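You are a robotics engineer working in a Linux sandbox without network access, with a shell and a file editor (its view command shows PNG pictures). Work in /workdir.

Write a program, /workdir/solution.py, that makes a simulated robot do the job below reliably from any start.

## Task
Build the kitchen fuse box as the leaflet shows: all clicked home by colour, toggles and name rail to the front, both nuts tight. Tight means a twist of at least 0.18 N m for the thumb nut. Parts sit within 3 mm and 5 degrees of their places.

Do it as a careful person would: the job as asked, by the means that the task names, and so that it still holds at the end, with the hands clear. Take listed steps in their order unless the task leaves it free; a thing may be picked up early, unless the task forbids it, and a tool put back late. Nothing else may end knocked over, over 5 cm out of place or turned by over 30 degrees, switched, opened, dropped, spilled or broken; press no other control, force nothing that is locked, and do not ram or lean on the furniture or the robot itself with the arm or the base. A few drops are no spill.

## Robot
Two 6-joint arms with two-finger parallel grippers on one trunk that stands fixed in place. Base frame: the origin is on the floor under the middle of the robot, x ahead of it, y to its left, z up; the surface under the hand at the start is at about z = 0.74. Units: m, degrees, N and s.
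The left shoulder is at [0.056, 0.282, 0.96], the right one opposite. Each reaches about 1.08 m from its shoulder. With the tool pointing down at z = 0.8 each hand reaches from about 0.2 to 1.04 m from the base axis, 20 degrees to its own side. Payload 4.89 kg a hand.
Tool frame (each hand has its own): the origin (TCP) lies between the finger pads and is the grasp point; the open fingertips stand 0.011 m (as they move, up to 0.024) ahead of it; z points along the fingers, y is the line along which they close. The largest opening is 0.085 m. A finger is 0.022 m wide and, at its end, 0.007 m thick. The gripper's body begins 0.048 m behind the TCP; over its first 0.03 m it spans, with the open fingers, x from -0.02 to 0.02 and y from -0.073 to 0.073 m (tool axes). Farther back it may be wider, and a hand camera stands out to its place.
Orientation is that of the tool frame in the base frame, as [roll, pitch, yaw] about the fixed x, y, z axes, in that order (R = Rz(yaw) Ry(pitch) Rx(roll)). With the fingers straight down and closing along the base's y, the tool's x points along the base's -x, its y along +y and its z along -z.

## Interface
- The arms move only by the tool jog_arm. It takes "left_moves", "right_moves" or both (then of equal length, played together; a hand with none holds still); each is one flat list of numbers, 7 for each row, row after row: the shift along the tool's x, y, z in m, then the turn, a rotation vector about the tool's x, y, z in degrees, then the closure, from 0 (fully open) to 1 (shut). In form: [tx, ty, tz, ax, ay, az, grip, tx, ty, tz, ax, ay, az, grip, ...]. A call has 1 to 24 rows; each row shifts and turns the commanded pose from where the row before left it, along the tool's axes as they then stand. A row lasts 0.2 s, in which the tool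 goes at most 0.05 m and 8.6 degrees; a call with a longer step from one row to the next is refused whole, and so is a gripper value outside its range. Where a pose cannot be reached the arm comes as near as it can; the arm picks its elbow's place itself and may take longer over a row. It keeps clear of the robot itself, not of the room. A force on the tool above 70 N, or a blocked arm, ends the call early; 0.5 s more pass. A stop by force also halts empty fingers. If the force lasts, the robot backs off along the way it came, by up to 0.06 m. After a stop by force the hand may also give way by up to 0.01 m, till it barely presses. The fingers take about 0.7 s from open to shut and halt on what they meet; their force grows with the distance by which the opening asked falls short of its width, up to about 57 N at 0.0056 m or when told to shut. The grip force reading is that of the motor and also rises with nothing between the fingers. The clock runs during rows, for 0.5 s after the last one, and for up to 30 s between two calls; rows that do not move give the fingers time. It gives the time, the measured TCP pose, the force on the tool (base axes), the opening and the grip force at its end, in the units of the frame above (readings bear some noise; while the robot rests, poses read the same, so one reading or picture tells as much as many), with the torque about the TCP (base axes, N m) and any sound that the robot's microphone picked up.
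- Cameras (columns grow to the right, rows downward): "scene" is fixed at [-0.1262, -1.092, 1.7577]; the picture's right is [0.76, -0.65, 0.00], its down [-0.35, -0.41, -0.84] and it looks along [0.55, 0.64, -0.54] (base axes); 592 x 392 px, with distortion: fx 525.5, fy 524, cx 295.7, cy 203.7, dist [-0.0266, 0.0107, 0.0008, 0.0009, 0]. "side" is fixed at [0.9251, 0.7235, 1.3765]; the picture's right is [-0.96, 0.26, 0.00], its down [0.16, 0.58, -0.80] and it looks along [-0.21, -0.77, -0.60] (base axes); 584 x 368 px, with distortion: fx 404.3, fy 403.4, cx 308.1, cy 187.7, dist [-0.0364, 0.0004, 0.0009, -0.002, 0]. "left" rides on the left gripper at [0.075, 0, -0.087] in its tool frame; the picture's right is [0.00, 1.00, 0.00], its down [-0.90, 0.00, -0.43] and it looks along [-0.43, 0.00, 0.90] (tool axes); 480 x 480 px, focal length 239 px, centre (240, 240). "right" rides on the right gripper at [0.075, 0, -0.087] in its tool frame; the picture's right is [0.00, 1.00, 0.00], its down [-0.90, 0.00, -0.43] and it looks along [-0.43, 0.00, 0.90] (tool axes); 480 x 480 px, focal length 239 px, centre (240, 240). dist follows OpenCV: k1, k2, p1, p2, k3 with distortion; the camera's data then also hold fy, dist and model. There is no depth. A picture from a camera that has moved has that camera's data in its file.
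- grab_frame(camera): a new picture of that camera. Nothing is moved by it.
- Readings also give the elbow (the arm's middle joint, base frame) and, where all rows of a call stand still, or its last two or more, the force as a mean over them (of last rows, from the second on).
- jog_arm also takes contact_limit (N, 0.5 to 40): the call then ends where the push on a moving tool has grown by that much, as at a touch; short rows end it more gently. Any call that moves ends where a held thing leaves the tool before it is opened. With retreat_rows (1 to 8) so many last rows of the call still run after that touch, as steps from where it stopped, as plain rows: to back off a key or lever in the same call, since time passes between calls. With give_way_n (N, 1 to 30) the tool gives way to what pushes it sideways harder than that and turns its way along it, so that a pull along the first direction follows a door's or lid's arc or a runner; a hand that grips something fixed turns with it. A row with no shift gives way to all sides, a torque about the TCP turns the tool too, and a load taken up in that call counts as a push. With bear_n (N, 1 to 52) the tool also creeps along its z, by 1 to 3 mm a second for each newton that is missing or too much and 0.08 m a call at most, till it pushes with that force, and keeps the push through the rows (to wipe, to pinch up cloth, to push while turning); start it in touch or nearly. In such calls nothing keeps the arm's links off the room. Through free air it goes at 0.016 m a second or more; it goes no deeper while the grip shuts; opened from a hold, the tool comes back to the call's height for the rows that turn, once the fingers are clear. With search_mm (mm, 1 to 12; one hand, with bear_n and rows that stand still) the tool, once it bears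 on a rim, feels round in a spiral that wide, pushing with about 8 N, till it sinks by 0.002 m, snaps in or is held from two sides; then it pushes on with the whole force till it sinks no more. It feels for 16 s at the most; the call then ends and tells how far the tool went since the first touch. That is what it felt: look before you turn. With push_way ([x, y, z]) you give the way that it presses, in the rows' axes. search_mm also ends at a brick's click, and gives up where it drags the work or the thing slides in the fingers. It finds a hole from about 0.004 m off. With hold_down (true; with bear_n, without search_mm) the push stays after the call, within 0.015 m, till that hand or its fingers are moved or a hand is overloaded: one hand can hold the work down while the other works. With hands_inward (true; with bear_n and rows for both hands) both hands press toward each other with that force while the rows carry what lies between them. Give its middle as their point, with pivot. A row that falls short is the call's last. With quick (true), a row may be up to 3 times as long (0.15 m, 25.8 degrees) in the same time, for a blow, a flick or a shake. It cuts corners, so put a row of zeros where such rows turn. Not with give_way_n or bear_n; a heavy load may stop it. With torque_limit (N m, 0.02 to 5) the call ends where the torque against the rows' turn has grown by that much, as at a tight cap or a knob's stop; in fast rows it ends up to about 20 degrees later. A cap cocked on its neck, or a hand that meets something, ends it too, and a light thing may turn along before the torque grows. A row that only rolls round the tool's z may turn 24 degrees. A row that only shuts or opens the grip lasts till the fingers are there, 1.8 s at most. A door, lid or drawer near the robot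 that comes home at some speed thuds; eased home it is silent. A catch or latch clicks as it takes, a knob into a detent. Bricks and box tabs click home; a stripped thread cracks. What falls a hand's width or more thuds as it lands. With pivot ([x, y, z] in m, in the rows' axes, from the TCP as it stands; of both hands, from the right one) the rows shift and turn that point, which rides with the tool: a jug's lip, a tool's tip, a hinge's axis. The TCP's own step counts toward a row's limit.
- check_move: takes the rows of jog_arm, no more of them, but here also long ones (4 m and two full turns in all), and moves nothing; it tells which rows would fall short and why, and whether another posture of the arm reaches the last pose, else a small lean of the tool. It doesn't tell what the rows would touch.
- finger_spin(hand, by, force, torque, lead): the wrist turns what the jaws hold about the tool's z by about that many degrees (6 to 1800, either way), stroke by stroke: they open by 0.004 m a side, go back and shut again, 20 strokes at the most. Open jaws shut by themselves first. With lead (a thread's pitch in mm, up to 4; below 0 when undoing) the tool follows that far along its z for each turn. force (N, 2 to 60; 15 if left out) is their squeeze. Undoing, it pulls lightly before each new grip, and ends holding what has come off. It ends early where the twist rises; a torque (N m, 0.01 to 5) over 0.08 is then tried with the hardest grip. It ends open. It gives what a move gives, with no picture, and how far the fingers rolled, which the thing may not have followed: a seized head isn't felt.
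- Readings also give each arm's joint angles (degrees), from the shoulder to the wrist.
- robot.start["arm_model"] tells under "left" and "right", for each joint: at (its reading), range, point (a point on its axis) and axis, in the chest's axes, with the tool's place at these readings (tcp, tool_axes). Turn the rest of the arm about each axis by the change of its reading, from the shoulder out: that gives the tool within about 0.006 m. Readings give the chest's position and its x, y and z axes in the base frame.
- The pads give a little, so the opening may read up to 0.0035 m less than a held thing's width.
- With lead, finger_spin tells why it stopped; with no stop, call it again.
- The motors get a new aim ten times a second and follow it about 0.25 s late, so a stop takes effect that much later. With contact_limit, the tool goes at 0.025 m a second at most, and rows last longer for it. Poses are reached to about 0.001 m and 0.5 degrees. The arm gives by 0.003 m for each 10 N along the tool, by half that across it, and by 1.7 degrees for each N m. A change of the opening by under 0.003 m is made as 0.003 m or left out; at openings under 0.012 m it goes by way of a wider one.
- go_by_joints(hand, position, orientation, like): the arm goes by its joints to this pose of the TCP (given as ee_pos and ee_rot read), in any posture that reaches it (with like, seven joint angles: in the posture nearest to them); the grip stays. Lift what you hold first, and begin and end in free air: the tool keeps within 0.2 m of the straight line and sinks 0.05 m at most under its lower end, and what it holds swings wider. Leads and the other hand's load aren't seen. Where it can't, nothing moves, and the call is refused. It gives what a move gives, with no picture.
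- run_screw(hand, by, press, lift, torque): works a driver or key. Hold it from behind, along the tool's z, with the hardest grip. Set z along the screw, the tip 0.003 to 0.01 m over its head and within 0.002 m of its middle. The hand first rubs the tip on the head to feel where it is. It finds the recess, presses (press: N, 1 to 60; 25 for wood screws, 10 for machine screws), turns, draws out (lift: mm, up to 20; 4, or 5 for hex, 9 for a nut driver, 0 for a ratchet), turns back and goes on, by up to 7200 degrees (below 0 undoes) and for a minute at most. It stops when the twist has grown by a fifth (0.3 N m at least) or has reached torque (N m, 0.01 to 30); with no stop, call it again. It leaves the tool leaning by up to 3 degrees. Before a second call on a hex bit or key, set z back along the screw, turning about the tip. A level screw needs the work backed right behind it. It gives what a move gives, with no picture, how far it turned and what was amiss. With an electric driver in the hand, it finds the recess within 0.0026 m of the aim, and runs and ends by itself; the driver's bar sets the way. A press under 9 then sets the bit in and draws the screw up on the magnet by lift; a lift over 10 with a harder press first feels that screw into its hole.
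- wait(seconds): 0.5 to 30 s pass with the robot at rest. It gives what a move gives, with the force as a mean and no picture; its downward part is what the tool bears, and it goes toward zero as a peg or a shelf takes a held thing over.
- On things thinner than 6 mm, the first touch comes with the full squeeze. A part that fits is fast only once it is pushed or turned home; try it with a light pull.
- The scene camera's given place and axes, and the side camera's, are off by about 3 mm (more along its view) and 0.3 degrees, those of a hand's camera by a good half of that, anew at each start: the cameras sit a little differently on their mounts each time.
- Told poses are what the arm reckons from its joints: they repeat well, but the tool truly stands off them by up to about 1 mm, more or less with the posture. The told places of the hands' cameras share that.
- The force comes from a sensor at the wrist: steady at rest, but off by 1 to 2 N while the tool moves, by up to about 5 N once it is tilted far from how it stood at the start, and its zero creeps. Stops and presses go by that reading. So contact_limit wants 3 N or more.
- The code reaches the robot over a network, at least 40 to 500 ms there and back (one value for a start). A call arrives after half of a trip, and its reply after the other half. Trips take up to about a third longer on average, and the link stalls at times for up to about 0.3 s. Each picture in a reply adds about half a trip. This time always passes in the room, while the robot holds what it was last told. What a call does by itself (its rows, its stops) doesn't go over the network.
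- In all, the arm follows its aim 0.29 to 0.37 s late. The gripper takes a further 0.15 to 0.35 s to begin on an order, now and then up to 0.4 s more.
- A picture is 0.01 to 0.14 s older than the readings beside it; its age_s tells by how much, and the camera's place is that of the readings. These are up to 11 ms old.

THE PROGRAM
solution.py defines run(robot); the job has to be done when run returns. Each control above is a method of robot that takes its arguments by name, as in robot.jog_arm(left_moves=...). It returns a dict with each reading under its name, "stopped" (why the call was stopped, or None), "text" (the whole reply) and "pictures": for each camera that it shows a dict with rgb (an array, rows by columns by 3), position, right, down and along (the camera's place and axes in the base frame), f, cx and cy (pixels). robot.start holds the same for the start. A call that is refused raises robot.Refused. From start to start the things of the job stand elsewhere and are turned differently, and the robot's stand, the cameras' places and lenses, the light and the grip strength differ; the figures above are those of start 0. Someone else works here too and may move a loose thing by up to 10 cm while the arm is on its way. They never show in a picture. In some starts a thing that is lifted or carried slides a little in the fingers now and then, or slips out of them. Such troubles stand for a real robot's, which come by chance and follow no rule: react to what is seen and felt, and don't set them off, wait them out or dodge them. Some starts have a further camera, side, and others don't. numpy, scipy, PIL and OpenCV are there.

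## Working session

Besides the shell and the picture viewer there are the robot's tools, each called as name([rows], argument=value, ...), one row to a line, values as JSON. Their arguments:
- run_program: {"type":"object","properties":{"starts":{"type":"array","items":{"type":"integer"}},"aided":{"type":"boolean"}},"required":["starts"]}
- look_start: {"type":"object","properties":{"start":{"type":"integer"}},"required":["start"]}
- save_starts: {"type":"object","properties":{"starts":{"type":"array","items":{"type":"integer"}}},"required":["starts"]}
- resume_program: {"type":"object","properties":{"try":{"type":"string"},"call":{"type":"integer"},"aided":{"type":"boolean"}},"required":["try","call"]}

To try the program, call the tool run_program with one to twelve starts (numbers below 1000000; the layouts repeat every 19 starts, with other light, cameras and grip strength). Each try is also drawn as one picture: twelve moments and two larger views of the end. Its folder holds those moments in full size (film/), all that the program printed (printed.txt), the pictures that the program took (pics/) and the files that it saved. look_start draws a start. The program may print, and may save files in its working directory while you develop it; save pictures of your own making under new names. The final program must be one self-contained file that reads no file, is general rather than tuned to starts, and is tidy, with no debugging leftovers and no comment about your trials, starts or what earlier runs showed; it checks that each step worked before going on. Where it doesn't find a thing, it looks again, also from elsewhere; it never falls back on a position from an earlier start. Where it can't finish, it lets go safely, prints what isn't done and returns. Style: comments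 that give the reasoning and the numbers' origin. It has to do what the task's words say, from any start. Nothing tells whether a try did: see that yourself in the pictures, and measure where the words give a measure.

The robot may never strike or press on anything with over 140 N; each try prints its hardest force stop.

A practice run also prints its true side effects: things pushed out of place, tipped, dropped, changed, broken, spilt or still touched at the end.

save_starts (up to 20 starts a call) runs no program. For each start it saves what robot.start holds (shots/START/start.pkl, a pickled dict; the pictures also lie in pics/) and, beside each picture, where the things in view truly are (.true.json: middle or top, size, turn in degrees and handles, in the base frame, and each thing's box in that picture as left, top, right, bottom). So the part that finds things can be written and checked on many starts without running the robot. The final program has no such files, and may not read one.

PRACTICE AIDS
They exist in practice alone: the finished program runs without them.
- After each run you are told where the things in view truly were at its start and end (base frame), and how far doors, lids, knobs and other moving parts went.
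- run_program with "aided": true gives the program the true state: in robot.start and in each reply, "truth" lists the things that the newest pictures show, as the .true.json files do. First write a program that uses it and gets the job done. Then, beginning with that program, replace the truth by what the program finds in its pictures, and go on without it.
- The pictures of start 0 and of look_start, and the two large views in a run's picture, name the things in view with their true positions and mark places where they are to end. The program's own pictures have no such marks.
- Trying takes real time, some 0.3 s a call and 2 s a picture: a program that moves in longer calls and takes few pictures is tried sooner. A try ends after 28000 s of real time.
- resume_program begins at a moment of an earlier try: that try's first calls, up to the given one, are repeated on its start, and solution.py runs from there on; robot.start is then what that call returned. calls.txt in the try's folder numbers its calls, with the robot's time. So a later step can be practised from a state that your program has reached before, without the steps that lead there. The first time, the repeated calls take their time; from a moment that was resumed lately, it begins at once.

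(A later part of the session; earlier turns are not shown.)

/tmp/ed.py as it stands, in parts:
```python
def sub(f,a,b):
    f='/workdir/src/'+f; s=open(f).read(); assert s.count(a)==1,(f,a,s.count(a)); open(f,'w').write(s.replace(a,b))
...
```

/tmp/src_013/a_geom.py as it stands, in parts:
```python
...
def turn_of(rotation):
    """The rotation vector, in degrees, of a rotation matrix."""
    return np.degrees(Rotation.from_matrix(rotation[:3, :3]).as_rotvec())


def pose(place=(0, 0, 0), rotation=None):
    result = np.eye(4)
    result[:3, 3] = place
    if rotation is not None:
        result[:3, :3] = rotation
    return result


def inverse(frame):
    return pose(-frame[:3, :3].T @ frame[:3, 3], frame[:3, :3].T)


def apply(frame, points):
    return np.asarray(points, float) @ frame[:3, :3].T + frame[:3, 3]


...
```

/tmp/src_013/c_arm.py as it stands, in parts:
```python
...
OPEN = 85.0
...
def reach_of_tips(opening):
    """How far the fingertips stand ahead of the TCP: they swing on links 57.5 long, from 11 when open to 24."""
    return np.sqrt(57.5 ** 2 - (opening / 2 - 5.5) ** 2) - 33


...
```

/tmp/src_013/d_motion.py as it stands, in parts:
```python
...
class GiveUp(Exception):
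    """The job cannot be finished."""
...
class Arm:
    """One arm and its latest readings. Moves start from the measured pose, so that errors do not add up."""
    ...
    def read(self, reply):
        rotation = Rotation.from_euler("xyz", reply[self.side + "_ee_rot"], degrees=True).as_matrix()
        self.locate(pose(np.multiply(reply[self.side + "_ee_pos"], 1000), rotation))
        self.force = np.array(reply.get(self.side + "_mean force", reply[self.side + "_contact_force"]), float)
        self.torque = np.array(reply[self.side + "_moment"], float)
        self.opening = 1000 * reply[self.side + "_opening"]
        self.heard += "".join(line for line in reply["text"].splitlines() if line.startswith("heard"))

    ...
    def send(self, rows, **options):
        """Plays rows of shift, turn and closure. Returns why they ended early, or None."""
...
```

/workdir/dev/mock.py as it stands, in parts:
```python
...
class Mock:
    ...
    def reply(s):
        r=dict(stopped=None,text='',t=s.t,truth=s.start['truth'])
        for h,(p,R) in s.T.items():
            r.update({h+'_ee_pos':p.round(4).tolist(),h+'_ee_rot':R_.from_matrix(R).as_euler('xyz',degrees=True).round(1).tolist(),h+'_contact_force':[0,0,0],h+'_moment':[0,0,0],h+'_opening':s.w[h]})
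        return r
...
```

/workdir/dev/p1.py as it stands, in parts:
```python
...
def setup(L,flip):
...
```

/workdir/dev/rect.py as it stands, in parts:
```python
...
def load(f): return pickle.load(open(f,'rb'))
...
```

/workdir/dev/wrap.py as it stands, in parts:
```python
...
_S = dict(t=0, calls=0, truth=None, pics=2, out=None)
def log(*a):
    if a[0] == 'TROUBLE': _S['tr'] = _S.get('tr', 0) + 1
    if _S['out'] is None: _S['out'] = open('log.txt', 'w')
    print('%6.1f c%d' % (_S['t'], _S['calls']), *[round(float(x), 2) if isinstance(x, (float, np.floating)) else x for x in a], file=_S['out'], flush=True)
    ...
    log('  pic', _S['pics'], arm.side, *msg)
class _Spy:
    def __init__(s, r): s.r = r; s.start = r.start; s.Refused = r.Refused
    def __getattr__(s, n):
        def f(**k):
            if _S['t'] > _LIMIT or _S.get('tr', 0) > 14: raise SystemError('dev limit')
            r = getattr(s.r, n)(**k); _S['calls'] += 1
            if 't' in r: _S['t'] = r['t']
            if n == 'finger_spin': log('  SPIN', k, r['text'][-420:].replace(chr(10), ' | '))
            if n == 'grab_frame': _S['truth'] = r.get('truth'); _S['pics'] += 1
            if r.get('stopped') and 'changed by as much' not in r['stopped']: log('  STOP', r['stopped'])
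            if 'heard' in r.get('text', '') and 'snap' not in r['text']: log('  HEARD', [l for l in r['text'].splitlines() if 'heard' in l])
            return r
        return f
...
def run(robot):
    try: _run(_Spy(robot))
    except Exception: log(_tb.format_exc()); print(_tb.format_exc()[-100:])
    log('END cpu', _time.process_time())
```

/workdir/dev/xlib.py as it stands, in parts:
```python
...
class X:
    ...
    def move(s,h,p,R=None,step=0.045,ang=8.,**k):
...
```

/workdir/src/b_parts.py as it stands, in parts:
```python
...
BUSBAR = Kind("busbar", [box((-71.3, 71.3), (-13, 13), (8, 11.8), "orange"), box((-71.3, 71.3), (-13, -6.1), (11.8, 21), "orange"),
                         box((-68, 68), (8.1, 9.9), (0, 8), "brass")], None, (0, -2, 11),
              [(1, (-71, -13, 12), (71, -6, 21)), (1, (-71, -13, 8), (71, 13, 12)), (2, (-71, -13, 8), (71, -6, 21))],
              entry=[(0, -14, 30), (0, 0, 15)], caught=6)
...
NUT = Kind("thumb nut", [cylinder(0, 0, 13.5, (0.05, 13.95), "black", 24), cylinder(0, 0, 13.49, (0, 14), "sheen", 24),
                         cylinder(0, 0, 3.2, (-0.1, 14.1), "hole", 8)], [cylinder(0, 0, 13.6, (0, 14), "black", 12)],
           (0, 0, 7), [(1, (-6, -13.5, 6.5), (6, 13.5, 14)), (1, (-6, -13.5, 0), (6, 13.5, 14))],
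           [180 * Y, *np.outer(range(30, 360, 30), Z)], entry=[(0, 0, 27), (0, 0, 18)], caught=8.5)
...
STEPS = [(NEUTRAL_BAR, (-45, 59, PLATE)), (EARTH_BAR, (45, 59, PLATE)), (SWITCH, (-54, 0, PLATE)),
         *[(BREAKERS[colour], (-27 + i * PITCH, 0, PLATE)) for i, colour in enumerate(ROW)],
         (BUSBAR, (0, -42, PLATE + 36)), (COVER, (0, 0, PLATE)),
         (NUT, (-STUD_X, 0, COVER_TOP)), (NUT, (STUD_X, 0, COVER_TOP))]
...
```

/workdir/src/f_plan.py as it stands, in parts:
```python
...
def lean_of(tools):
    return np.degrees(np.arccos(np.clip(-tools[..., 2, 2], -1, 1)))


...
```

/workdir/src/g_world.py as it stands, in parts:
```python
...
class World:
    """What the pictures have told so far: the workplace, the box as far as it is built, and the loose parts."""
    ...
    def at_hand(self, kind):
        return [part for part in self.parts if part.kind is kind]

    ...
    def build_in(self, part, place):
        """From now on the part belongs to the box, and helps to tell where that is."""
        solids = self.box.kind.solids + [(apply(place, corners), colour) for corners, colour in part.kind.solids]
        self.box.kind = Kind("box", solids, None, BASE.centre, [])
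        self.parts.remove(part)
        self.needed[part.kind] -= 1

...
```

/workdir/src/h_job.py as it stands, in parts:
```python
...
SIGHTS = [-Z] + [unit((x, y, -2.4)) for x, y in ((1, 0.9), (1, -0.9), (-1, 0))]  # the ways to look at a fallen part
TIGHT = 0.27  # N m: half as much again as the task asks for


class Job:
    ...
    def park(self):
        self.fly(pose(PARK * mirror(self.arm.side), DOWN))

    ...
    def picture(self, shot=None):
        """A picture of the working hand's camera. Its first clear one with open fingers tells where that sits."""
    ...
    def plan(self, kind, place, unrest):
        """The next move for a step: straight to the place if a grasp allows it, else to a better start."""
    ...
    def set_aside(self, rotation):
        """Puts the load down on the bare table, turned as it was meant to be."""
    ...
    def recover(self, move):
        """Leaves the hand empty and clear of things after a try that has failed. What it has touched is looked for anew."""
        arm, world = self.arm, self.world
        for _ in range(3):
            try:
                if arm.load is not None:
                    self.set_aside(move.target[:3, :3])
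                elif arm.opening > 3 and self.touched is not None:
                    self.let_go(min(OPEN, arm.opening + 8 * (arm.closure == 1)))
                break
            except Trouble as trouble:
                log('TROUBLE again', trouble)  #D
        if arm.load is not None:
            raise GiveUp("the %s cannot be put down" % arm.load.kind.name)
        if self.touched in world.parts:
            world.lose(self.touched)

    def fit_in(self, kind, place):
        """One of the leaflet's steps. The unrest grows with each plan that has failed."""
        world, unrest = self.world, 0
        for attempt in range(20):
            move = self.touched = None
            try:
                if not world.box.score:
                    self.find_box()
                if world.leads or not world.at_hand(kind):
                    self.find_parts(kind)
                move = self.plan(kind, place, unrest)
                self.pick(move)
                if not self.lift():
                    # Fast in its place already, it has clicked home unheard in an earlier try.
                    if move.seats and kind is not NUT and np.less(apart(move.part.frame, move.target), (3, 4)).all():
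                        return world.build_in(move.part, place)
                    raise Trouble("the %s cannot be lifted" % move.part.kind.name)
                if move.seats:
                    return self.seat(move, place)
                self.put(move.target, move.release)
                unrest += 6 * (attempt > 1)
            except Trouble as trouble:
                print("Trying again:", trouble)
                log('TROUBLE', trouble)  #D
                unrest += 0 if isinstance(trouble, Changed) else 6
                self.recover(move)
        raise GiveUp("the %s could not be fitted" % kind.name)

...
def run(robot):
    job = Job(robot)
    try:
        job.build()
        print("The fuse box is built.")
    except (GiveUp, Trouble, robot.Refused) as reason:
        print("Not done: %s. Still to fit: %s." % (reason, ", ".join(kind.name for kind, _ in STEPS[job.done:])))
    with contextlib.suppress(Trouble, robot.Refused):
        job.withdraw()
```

```bash
cd /workdir/dev; export OMP_NUM_THREADS=1 OPENBLAS_NUM_THREADS=1; python - <<'E'
from ed import *
sub('d_motion.py','''        self.opening = 1000 * reply[self.side + "_opening"]
''','''        self.opening, self.time = 1000 * reply[self.side + "_opening"], reply["t"]
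''')
sub('h_job.py','''TIGHT = 0.27  # N m: half as much again as the task asks for
''','''TIGHT = 0.27  # N m: half as much again as the task asks for
PATIENCE = 3200  # s: over three times what the job takes
''')
sub('h_job.py','''            move = self.touched = None
            try:
''','''            move = self.touched = None
            try:
                if self.arm.time > PATIENCE:
                    raise GiveUp("too much has gone wrong")
''')
sub('h_job.py','''            except Trouble as trouble:
                print("Trying again:", trouble)
''','''            except GiveUp:
                raise
            except Exception as trouble:  # a refused call or a fit that breaks down is met like any other trouble
                print("Trying again:", trouble)
                if not isinstance(trouble, Trouble): log('ERROR', __import__('traceback').format_exc())  #D
''')
sub('h_job.py','''    except (GiveUp, Trouble, robot.Refused) as reason:
''','''    except Exception as reason:
        log('GIVEUP', __import__('traceback').format_exc())  #D
''')
sub('h_job.py','''contextlib.suppress(Trouble, robot.Refused):''','''contextlib.suppress(Exception):''')
E
sed -i "s/raise SystemError('dev limit')/raise _Limit('dev limit')/; s/^class _Spy:/class _Limit(BaseException): pass\nclass _Spy:/; s/    except Exception: log(_tb.format_exc()); print(_tb.format_exc()\[-100:\])/    except _Limit: log('LIMIT'); print('dev limit')/" wrap.py; tail -22 wrap.py; grep -n "'t'" mock.py; cat v2.py | head -30
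cat > e8.py <<'E'

# ---- experiment: chosen steps with drops put in, nuts turned over
_RCD = [[646,-197],[685,-136],[605,-250],[705,-250],[661,-361],[844,134],[521,-296],[780,-95],[596,-113],[747,-269],[602,-145],[506,-33],[755,-150],[755,-200],[879,-266],[736,-318],[513,19],[664,-177],[818,-250]]
# per layout: (step index, [(carry number in that step, share of the way)], 'F' = turn the nut over first)
_PLAN = {0: [(10,[]),(11,[],'F'),(12,[(0,.6)])], 2: [(10,[]),(12,[],'F'),(11,[(0,.97)])], 4: [(10,[]),(11,[(0,.25)],'F'),(12,[(0,.4)])],
         18: [(0,[]),(1,[]),(2,[(0,.2)])], 9: [(0,[]),(1,[(2,.95)]),(2,[(1,.9)])], 7: [(0,[(0,.2)]),(1,[(0,.25)]),(2,[(0,.2)])],
         3: [(2,[(0,.97)]),(3,[(0,.1)]),(4,[(0,1)]),(5,[(0,.25)]),(6,[(0,.15)]),(7,[(0,.25)]),(8,[(0,.3)])],
         12: [(2,[]),(3,[(0,.2)]),(4,[(0,.15)]),(5,[(0,.3)]),(6,[(0,.2)]),(7,[(0,.9)]),(8,[]),(9,[(0,.85)])],
         13: [(2,[(0,.25)]),(3,[(0,.3)]),(4,[(0,.25)]),(5,[(0,.1)]),(6,[(0,.35)]),(7,[]),(8,[]),(9,[(0,.25)])],
         1: [(9,[(0,.2)]),(10,[(0,.25)]),(11,[(0,.5),(1,.5)]),(12,[(0,.3),(1,.8)])],
         16: [(9,[(0,.4)]),(10,[(0,.6)]),(11,[(0,.9),(1,.3)]),(12,[(0,.7)])],
         14: [(9,[(0,.12)]),(10,[(0,.45)]),(11,[(0,.99)]),(12,[(0,.2),(1,.6)])]}
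_D = dict(drops=[], n=0, only=None, screw=0)
_follow, _travel, _seat, _at_hand, _screw = Arm.follow, Arm.travel, Job.seat, World.at_hand, Job.screw_down
def _travel2(self, *a, **k):
    _D['share'] = None
    if self.load is not None:
        _D['share'] = dict(_D['drops']).get(_D['n']); _D['n'] += 1
    try: return _travel(self, *a, **k)
    finally: _D['share'] = None
def _follow2(self, path, **o):
    if _D.get('share') is None: return _follow(self, path, **o)
    n = max(2, int(len(path) * _D['share'])); _D['share'] = None
    steps = [inverse(a) @ b for a, b in zip([self.tool] + path, path)][:n + 3]
    rows = [[*s[:3, 3], *turn_of(s), 1 if i < n - 2 else max(0, 1 - (self.width + 12) / OPEN)] for i, s in enumerate(steps)]
    log('DROP', self.load.kind.name, apply(inverse(_D['job'].world.site) @ path[min(n, len(path) - 1)] @ self.hold, self.load.kind.centre))
    self.send(rows + [[0, 0, 0, 0, 0, 0, rows[-1][6]]] * 2 + [[0, 0, 0, 0, 0, 0, 1]])
def _seat2(self, move, place):
    if move.part.kind is BUSBAR and 8 not in _S['built'] and _D['n'] > 0:
        self.set_aside(self.world.site[:3, :3] @ BUSBAR.rests[1][:3, :3]); return
    return _seat(self, move, place)
def _at_hand2(self, kind):
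    parts = _at_hand(self, kind)
    return [p for p in parts if p is not _D['only']] if kind is NUT and len(parts) > 1 else parts
def _screw2(self, place):
    if _D['screw']: return _screw(self, place)
    self.arm.load = None
Arm.follow, Arm.travel, Job.seat, World.at_hand, Job.screw_down = _follow2, _travel2, _seat2, _at_hand2, _screw2
_note = note
def note(job, picture):
    _note(job, picture)
    t = [(np.round(apply(inverse(job.world.site), np.array(t['centre']) * 1000)).tolist(), t['tilt']) for t in _S['truth'] or [] if t['name'] == 'thumb nut' and t['tilt'] > 5] if job.world.site is not None else []
    if t: log('    nuts', t)
def _build(self):
    _D['job'] = self
    c = [np.array(t['centre'][:2]) * 1000 for t in self.robot.start['truth'] if t['name'] == 'earth leakage switch']
    L = int(np.linalg.norm(np.array(_RCD) - c[0], axis=1).argmin()) if c else 0
    log('LAYOUT', L)
    for self.arm in self.arms:
        self.picture(self.robot.start["pictures"][self.arm.side])
        if self.arm is self.arms[0]: self.park()
    for i, drops, *flip in _PLAN.get(L, _PLAN[0]):
        kind, place = STEPS[i]; log('STEP', kind.name); _D.update(drops=drops, n=0, only=None, screw=bool(flip)); _S['built'] = _S.get('built', [])
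        if flip:
            a, b = _at_hand(self.world, NUT); a.frame = a.frame @ NUT.twins[1]; _D['only'] = b
        self.fit_in(kind, pose(place)); self.done += 1; _S['built'] = _S['built'] + [i] * (i != 9 or 8 in _S['built'])
Job.build = _build
_LIMIT = 640
E
cat > p6.py <<'E'
from p1 import *
for L in (0,2,4,9,18):
    m,job=setup(L,0); w=job.world; job.park(); job.arm=job.arms[1]; t0=time.time()
    for k,pl in STEPS[:11]: w.build_in(w.at_hand(k)[0],pose(pl))
    w.parts=w.parts[:1]; p=w.parts[0]; p.frame=p.frame@NUT.twins[1]; o=''
    for n in range(6):
        mv=job.plan(NUT,pose(STEPS[11][1]),0); o+=f" {mv.arm.side[0]}{lean_of(p.frame@mv.grasp):.0f}/{lean_of(mv.target@mv.grasp):.0f} {mv.facts} {(inverse(w.site)@mv.target)[:3,2:].T.round(1).tolist()} tip{apply(mv.grasp, reach_of_tips(mv.width) * Z)}\n"; p.frame=mv.target; job.arm=mv.arm
        if mv.seats: break
    print(L,time.time()-t0,'\n'+o)
E
python p6.py
```

```text
            t = min(c, key=lambda t: np.linalg.norm(np.array(t['centre']) * 1000 - mid))
            msg = ('true-est', arm.tool[:3, :3].T @ (np.array(t['centre']) * 1000 - mid), 'tilt', t['tilt'])
    log('  pic', _S['pics'], arm.side, *msg)
class _Limit(BaseException): pass
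class _Spy:
    def __init__(s, r): s.r = r; s.start = r.start; s.Refused = r.Refused
    def __getattr__(s, n):
        def f(**k):
            if _S['t'] > _LIMIT or _S.get('tr', 0) > 14: raise _Limit('dev limit')
            r = getattr(s.r, n)(**k); _S['calls'] += 1
            if 't' in r: _S['t'] = r['t']
            if n == 'finger_spin': log('  SPIN', k, r['text'][-420:].replace(chr(10), ' | '))
            if n == 'grab_frame': _S['truth'] = r.get('truth'); _S['pics'] += 1
            if r.get('stopped') and 'changed by as much' not in r['stopped']: log('  STOP', r['stopped'])
            if 'heard' in r.get('text', '') and 'snap' not in r['text']: log('  HEARD', [l for l in r['text'].splitlines() if 'heard' in l])
            return r
        return f
_run = run
def run(robot):
    try: _run(_Spy(robot))
    except _Limit: log('LIMIT'); print('dev limit')
    log('END cpu', _time.process_time())
from data import *
import time,sys
globals().update(load('[a-e]_*.py')); np.set_printoptions(precision=1,suppress=True,linewidth=170)
KIND={'fuse box cover':COVER,'earth leakage switch':SWITCH,'hob breaker':BREAKERS['yellow'],'appliance breaker':BREAKERS['blue'],'socket breaker':BREAKERS['grey'],'light breaker':BREAKERS['red'],'neutral bar':NEUTRAL_BAR,'earth bar':EARTH_BAR,'comb busbar':BUSBAR,'thumb nut':NUT,'fuse box base':BASE}
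def truths(s):
    T=[(KIND[t['name']],np.array(t['centre'])*1000) for t in truth_of(s%19) if t['name'] in KIND and t['name']!='fuse box base']
    return T+[(BASE,np.array([*BOX[s%19],800.]))]
def draw(pic,items):
    im=np.clip(255*(pic.rgb/255.).clip(0,2)**0.7,0,255).astype(np.uint8); im=cv2.resize(im,None,fx=2,fy=2,interpolation=cv2.INTER_CUBIC)
    for kind,frame,scene,txt in items:
        ch,_=outline(pic,kind.shape,frame,scene)
        for u in pic.project(apply(frame,kind.shape.edge_points[ch])): cv2.circle(im,tuple(np.round(u*2+0.5).astype(int).tolist()),0,(255,0,255),-1)
        cv2.putText(im,txt,tuple(np.round(pic.project(apply(frame,kind.shape.middle)[None])[0]*2).astype(int).tolist()),0,0.5,(255,255,0),1)
    return im
if __name__=='__main__':
  rows=[]
  for s in map(int,sys.argv[1].split(',')):
    S=shots(f'007_start{s}'); M={p['side']:find_mount(p) for p in S[:2]}; T=truths(s); B=pose((*BOX[s%19],750.8),turn(-90*Z))
    for k in map(int,sys.argv[2].split(',')):
        p=S[k]; t=time.time(); pic=Picture(p,M[p['side']],85); c=apply(B,[(-410,-250,0),(410,215,0)]); o=Overhead(pic,c.min(0),c.max(0),750.8); items=[]; tm=0
        for kind in dict.fromkeys(KIND.values()):
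            scene=[(WORKPLACE,B)]+([] if kind is BASE else [(BASE.shape,B)])
            for r in range({SWITCH:3,NEUTRAL_BAR:2,EARTH_BAR:2}.get(kind,1)):
                t0=time.time(); ms=o.matches(kind,r,4); tm+=time.time()-t0
                for cs,fr in ms:
                    if cs<0.5: continue
                    best=None
                    for flip in(0,180):
                        f=rested(pic,kind,turned(fr,flip*Z,apply(fr,kind.shape.middle)),scene); res=fit_lying(pic,kind,f,scene); agreement(pic,kind.shape,res[2],scene)
                        if best is None or res[0]>best[0]: best=(*res,getattr(agreement,'last',(0,0)),flip)
0 5.399477481842041 
 l50/40 (0, 0) cost 201 tests 11/414 room 1.8 3.6 zone 1 [[0.0, 1.0, 0.0], [-0.0, -232.0, 2.4]] tip[-2.5  0.   3.9]
 l0/0 (0, 0) cost 88 tests 14/102616 room 6.0 6.0 zone 1 [[0.0, 1.0, 0.0], [-0.0, -232.0, 2.4]] tip[-6.  0.  7.]
 l0/0 (0, 0) cost 88 tests 14/102616 room 6.0 6.0 zone 1 [[0.0, 1.0, 0.0], [-0.0, -232.0, 2.4]] tip[-6.  0.  7.]
 l0/0 (0, 0) cost 88 tests 14/102616 room 6.0 6.0 zone 1 [[0.0, 1.0, 0.0], [-0.0, -232.0, 2.4]] tip[-6.  0.  7.]
 l0/0 (0, 0) cost 88 tests 14/102616 room 6.0 6.0 zone 1 [[0.0, 1.0, 0.0], [-0.0, -232.0, 2.4]] tip[-6.  0.  7.]
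 l0/0 (0, 0) cost 88 tests 14/102616 room 6.0 6.0 zone 1 [[0.0, 1.0, 0.0], [-0.0, -232.0, 2.4]] tip[-6.  0.  7.]

2 2.9549636840820312 
 r30/60 (0, 0) cost 180 tests 18/461 room 3.0 4.4 zone 1 [[-1.0, 0.0, 0.0], [7.0, -225.0, 2.4]] tip[0.8 0.  5.6]
 r40/50 (0, 0) cost 91 tests 2/1385 room 3.6 1.7 zone 1 [[0.0, 0.0, 1.0], [0.0, -225.0, -10.7]] tip[-2.5  0.  10.1]
 r0/0 (0, 0) cost 32 tests 7/484 room 6.0 6.0 zone 0 [[0.0, 0.0, 1.0], [-100.0, 0.0, 86.5]] tip[-0.   0.   6.5]

4 5.1687092781066895 
 l50/40 (0, 0) cost 201 tests 9/395 room 1.8 3.6 zone 1 [[0.0, 1.0, 0.0], [0.0, -232.0, 2.4]] tip[-2.5  0.   3.9]
 l0/0 (0, 0) cost 88 tests 12/98200 room 6.0 6.0 zone 1 [[0.0, 1.0, 0.0], [0.0, -232.0, 2.4]] tip[-6.  0.  7.]
 l0/0 (0, 0) cost 88 tests 12/98200 room 6.0 6.0 zone 1 [[0.0, 1.0, 0.0], [0.0, -232.0, 2.4]] tip[-6.  0.  7.]
 l0/0 (0, 0) cost 88 tests 12/98200 room 6.0 6.0 zone 1 [[0.0, 1.0, 0.0], [0.0, -232.0, 2.4]] tip[-6.  0.  7.]
 l0/0 (0, 0) cost 88 tests 12/98200 room 6.0 6.0 zone 1 [[0.0, 1.0, 0.0], [0.0, -232.0, 2.4]] tip[-6.  0.  7.]
 l0/0 (0, 0) cost 88 tests 12/98200 room 6.0 6.0 zone 1 [[0.0, 1.0, 0.0], [0.0, -232.0, 2.4]] tip[-6.  0.  7.]

9 4.8098464012146 
 l50/40 (0, 0) cost 201 tests 8/353 room 1.8 3.6 zone 1 [[0.0, 1.0, 0.0], [0.0, -232.0, 2.4]] tip[-2.5  0.   3.9]
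 l0/0 (0, 0) cost 88 tests 4/85162 room 6.0 6.0 zone 1 [[0.0, 1.0, 0.0], [0.0, -232.0, 2.4]] tip[-6.  0.  7.]
 l0/0 (0, 0) cost 88 tests 4/85162 room 6.0 6.0 zone 1 [[0.0, 1.0, 0.0], [0.0, -232.0, 2.4]] tip[-6.  0.  7.]
 l0/0 (0, 0) cost 88 tests 4/85162 room 6.0 6.0 zone 1 [[0.0, 1.0, 0.0], [0.0, -232.0, 2.4]] tip[-6.  0.  7.]
 l0/0 (0, 0) cost 88 tests 4/85162 room 6.0 6.0 zone 1 [[0.0, 1.0, 0.0], [0.0, -232.0, 2.4]] tip[-6.  0.  7.]
 l0/0 (0, 0) cost 88 tests 4/85162 room 6.0 6.0 zone 1 [[0.0, 1.0, 0.0], [0.0, -232.0, 2.4]] tip[-6.  0.  7.]

18 4.861359119415283 
 l50/40 (0, 0) cost 201 tests 8/371 room 1.8 3.6 zone 1 [[0.0, 1.0, 0.0], [0.0, -232.0, 2.4]] tip[-2.5  0.   3.9]
 l0/0 (0, 0) cost 88 tests 8/88638 room 6.0 6.0 zone 1 [[0.0, 1.0, 0.0], [0.0, -232.0, 2.4]] tip[-6.  0.  7.]
 l0/0 (0, 0) cost 88 tests 8/88638 room 6.0 6.0 zone 1 [[0.0, 1.0, 0.0], [0.0, -232.0, 2.4]] tip[-6.  0.  7.]
 l0/0 (0, 0) cost 88 tests 8/88638 room 6.0 6.0 zone 1 [[0.0, 1.0, 0.0], [0.0, -232.0, 2.4]] tip[-6.  0.  7.]
 l0/0 (0, 0) cost 88 tests 8/88638 room 6.0 6.0 zone 1 [[0.0, 1.0, 0.0], [0.0, -232.0, 2.4]] tip[-6.  0.  7.]
 l0/0 (0, 0) cost 88 tests 8/88638 room 6.0 6.0 zone 1 [[0.0, 1.0, 0.0], [0.0, -232.0, 2.4]] tip[-6.  0.  7.]
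```

```bash
cd /workdir; ls; wc -l src/*
```

```text
dev
pics
runs
shots
solution.py
src
src_013
start0
tmp
   135 src/a_geom.py
   165 src/b_parts.py
   149 src/c_arm.py
   278 src/d_motion.py
   475 src/e_vision.py
   187 src/f_plan.py
   226 src/g_world.py
   468 src/h_job.py
  2083 total
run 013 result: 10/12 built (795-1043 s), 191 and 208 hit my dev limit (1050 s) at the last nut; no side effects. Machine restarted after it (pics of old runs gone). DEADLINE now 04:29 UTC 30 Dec
```

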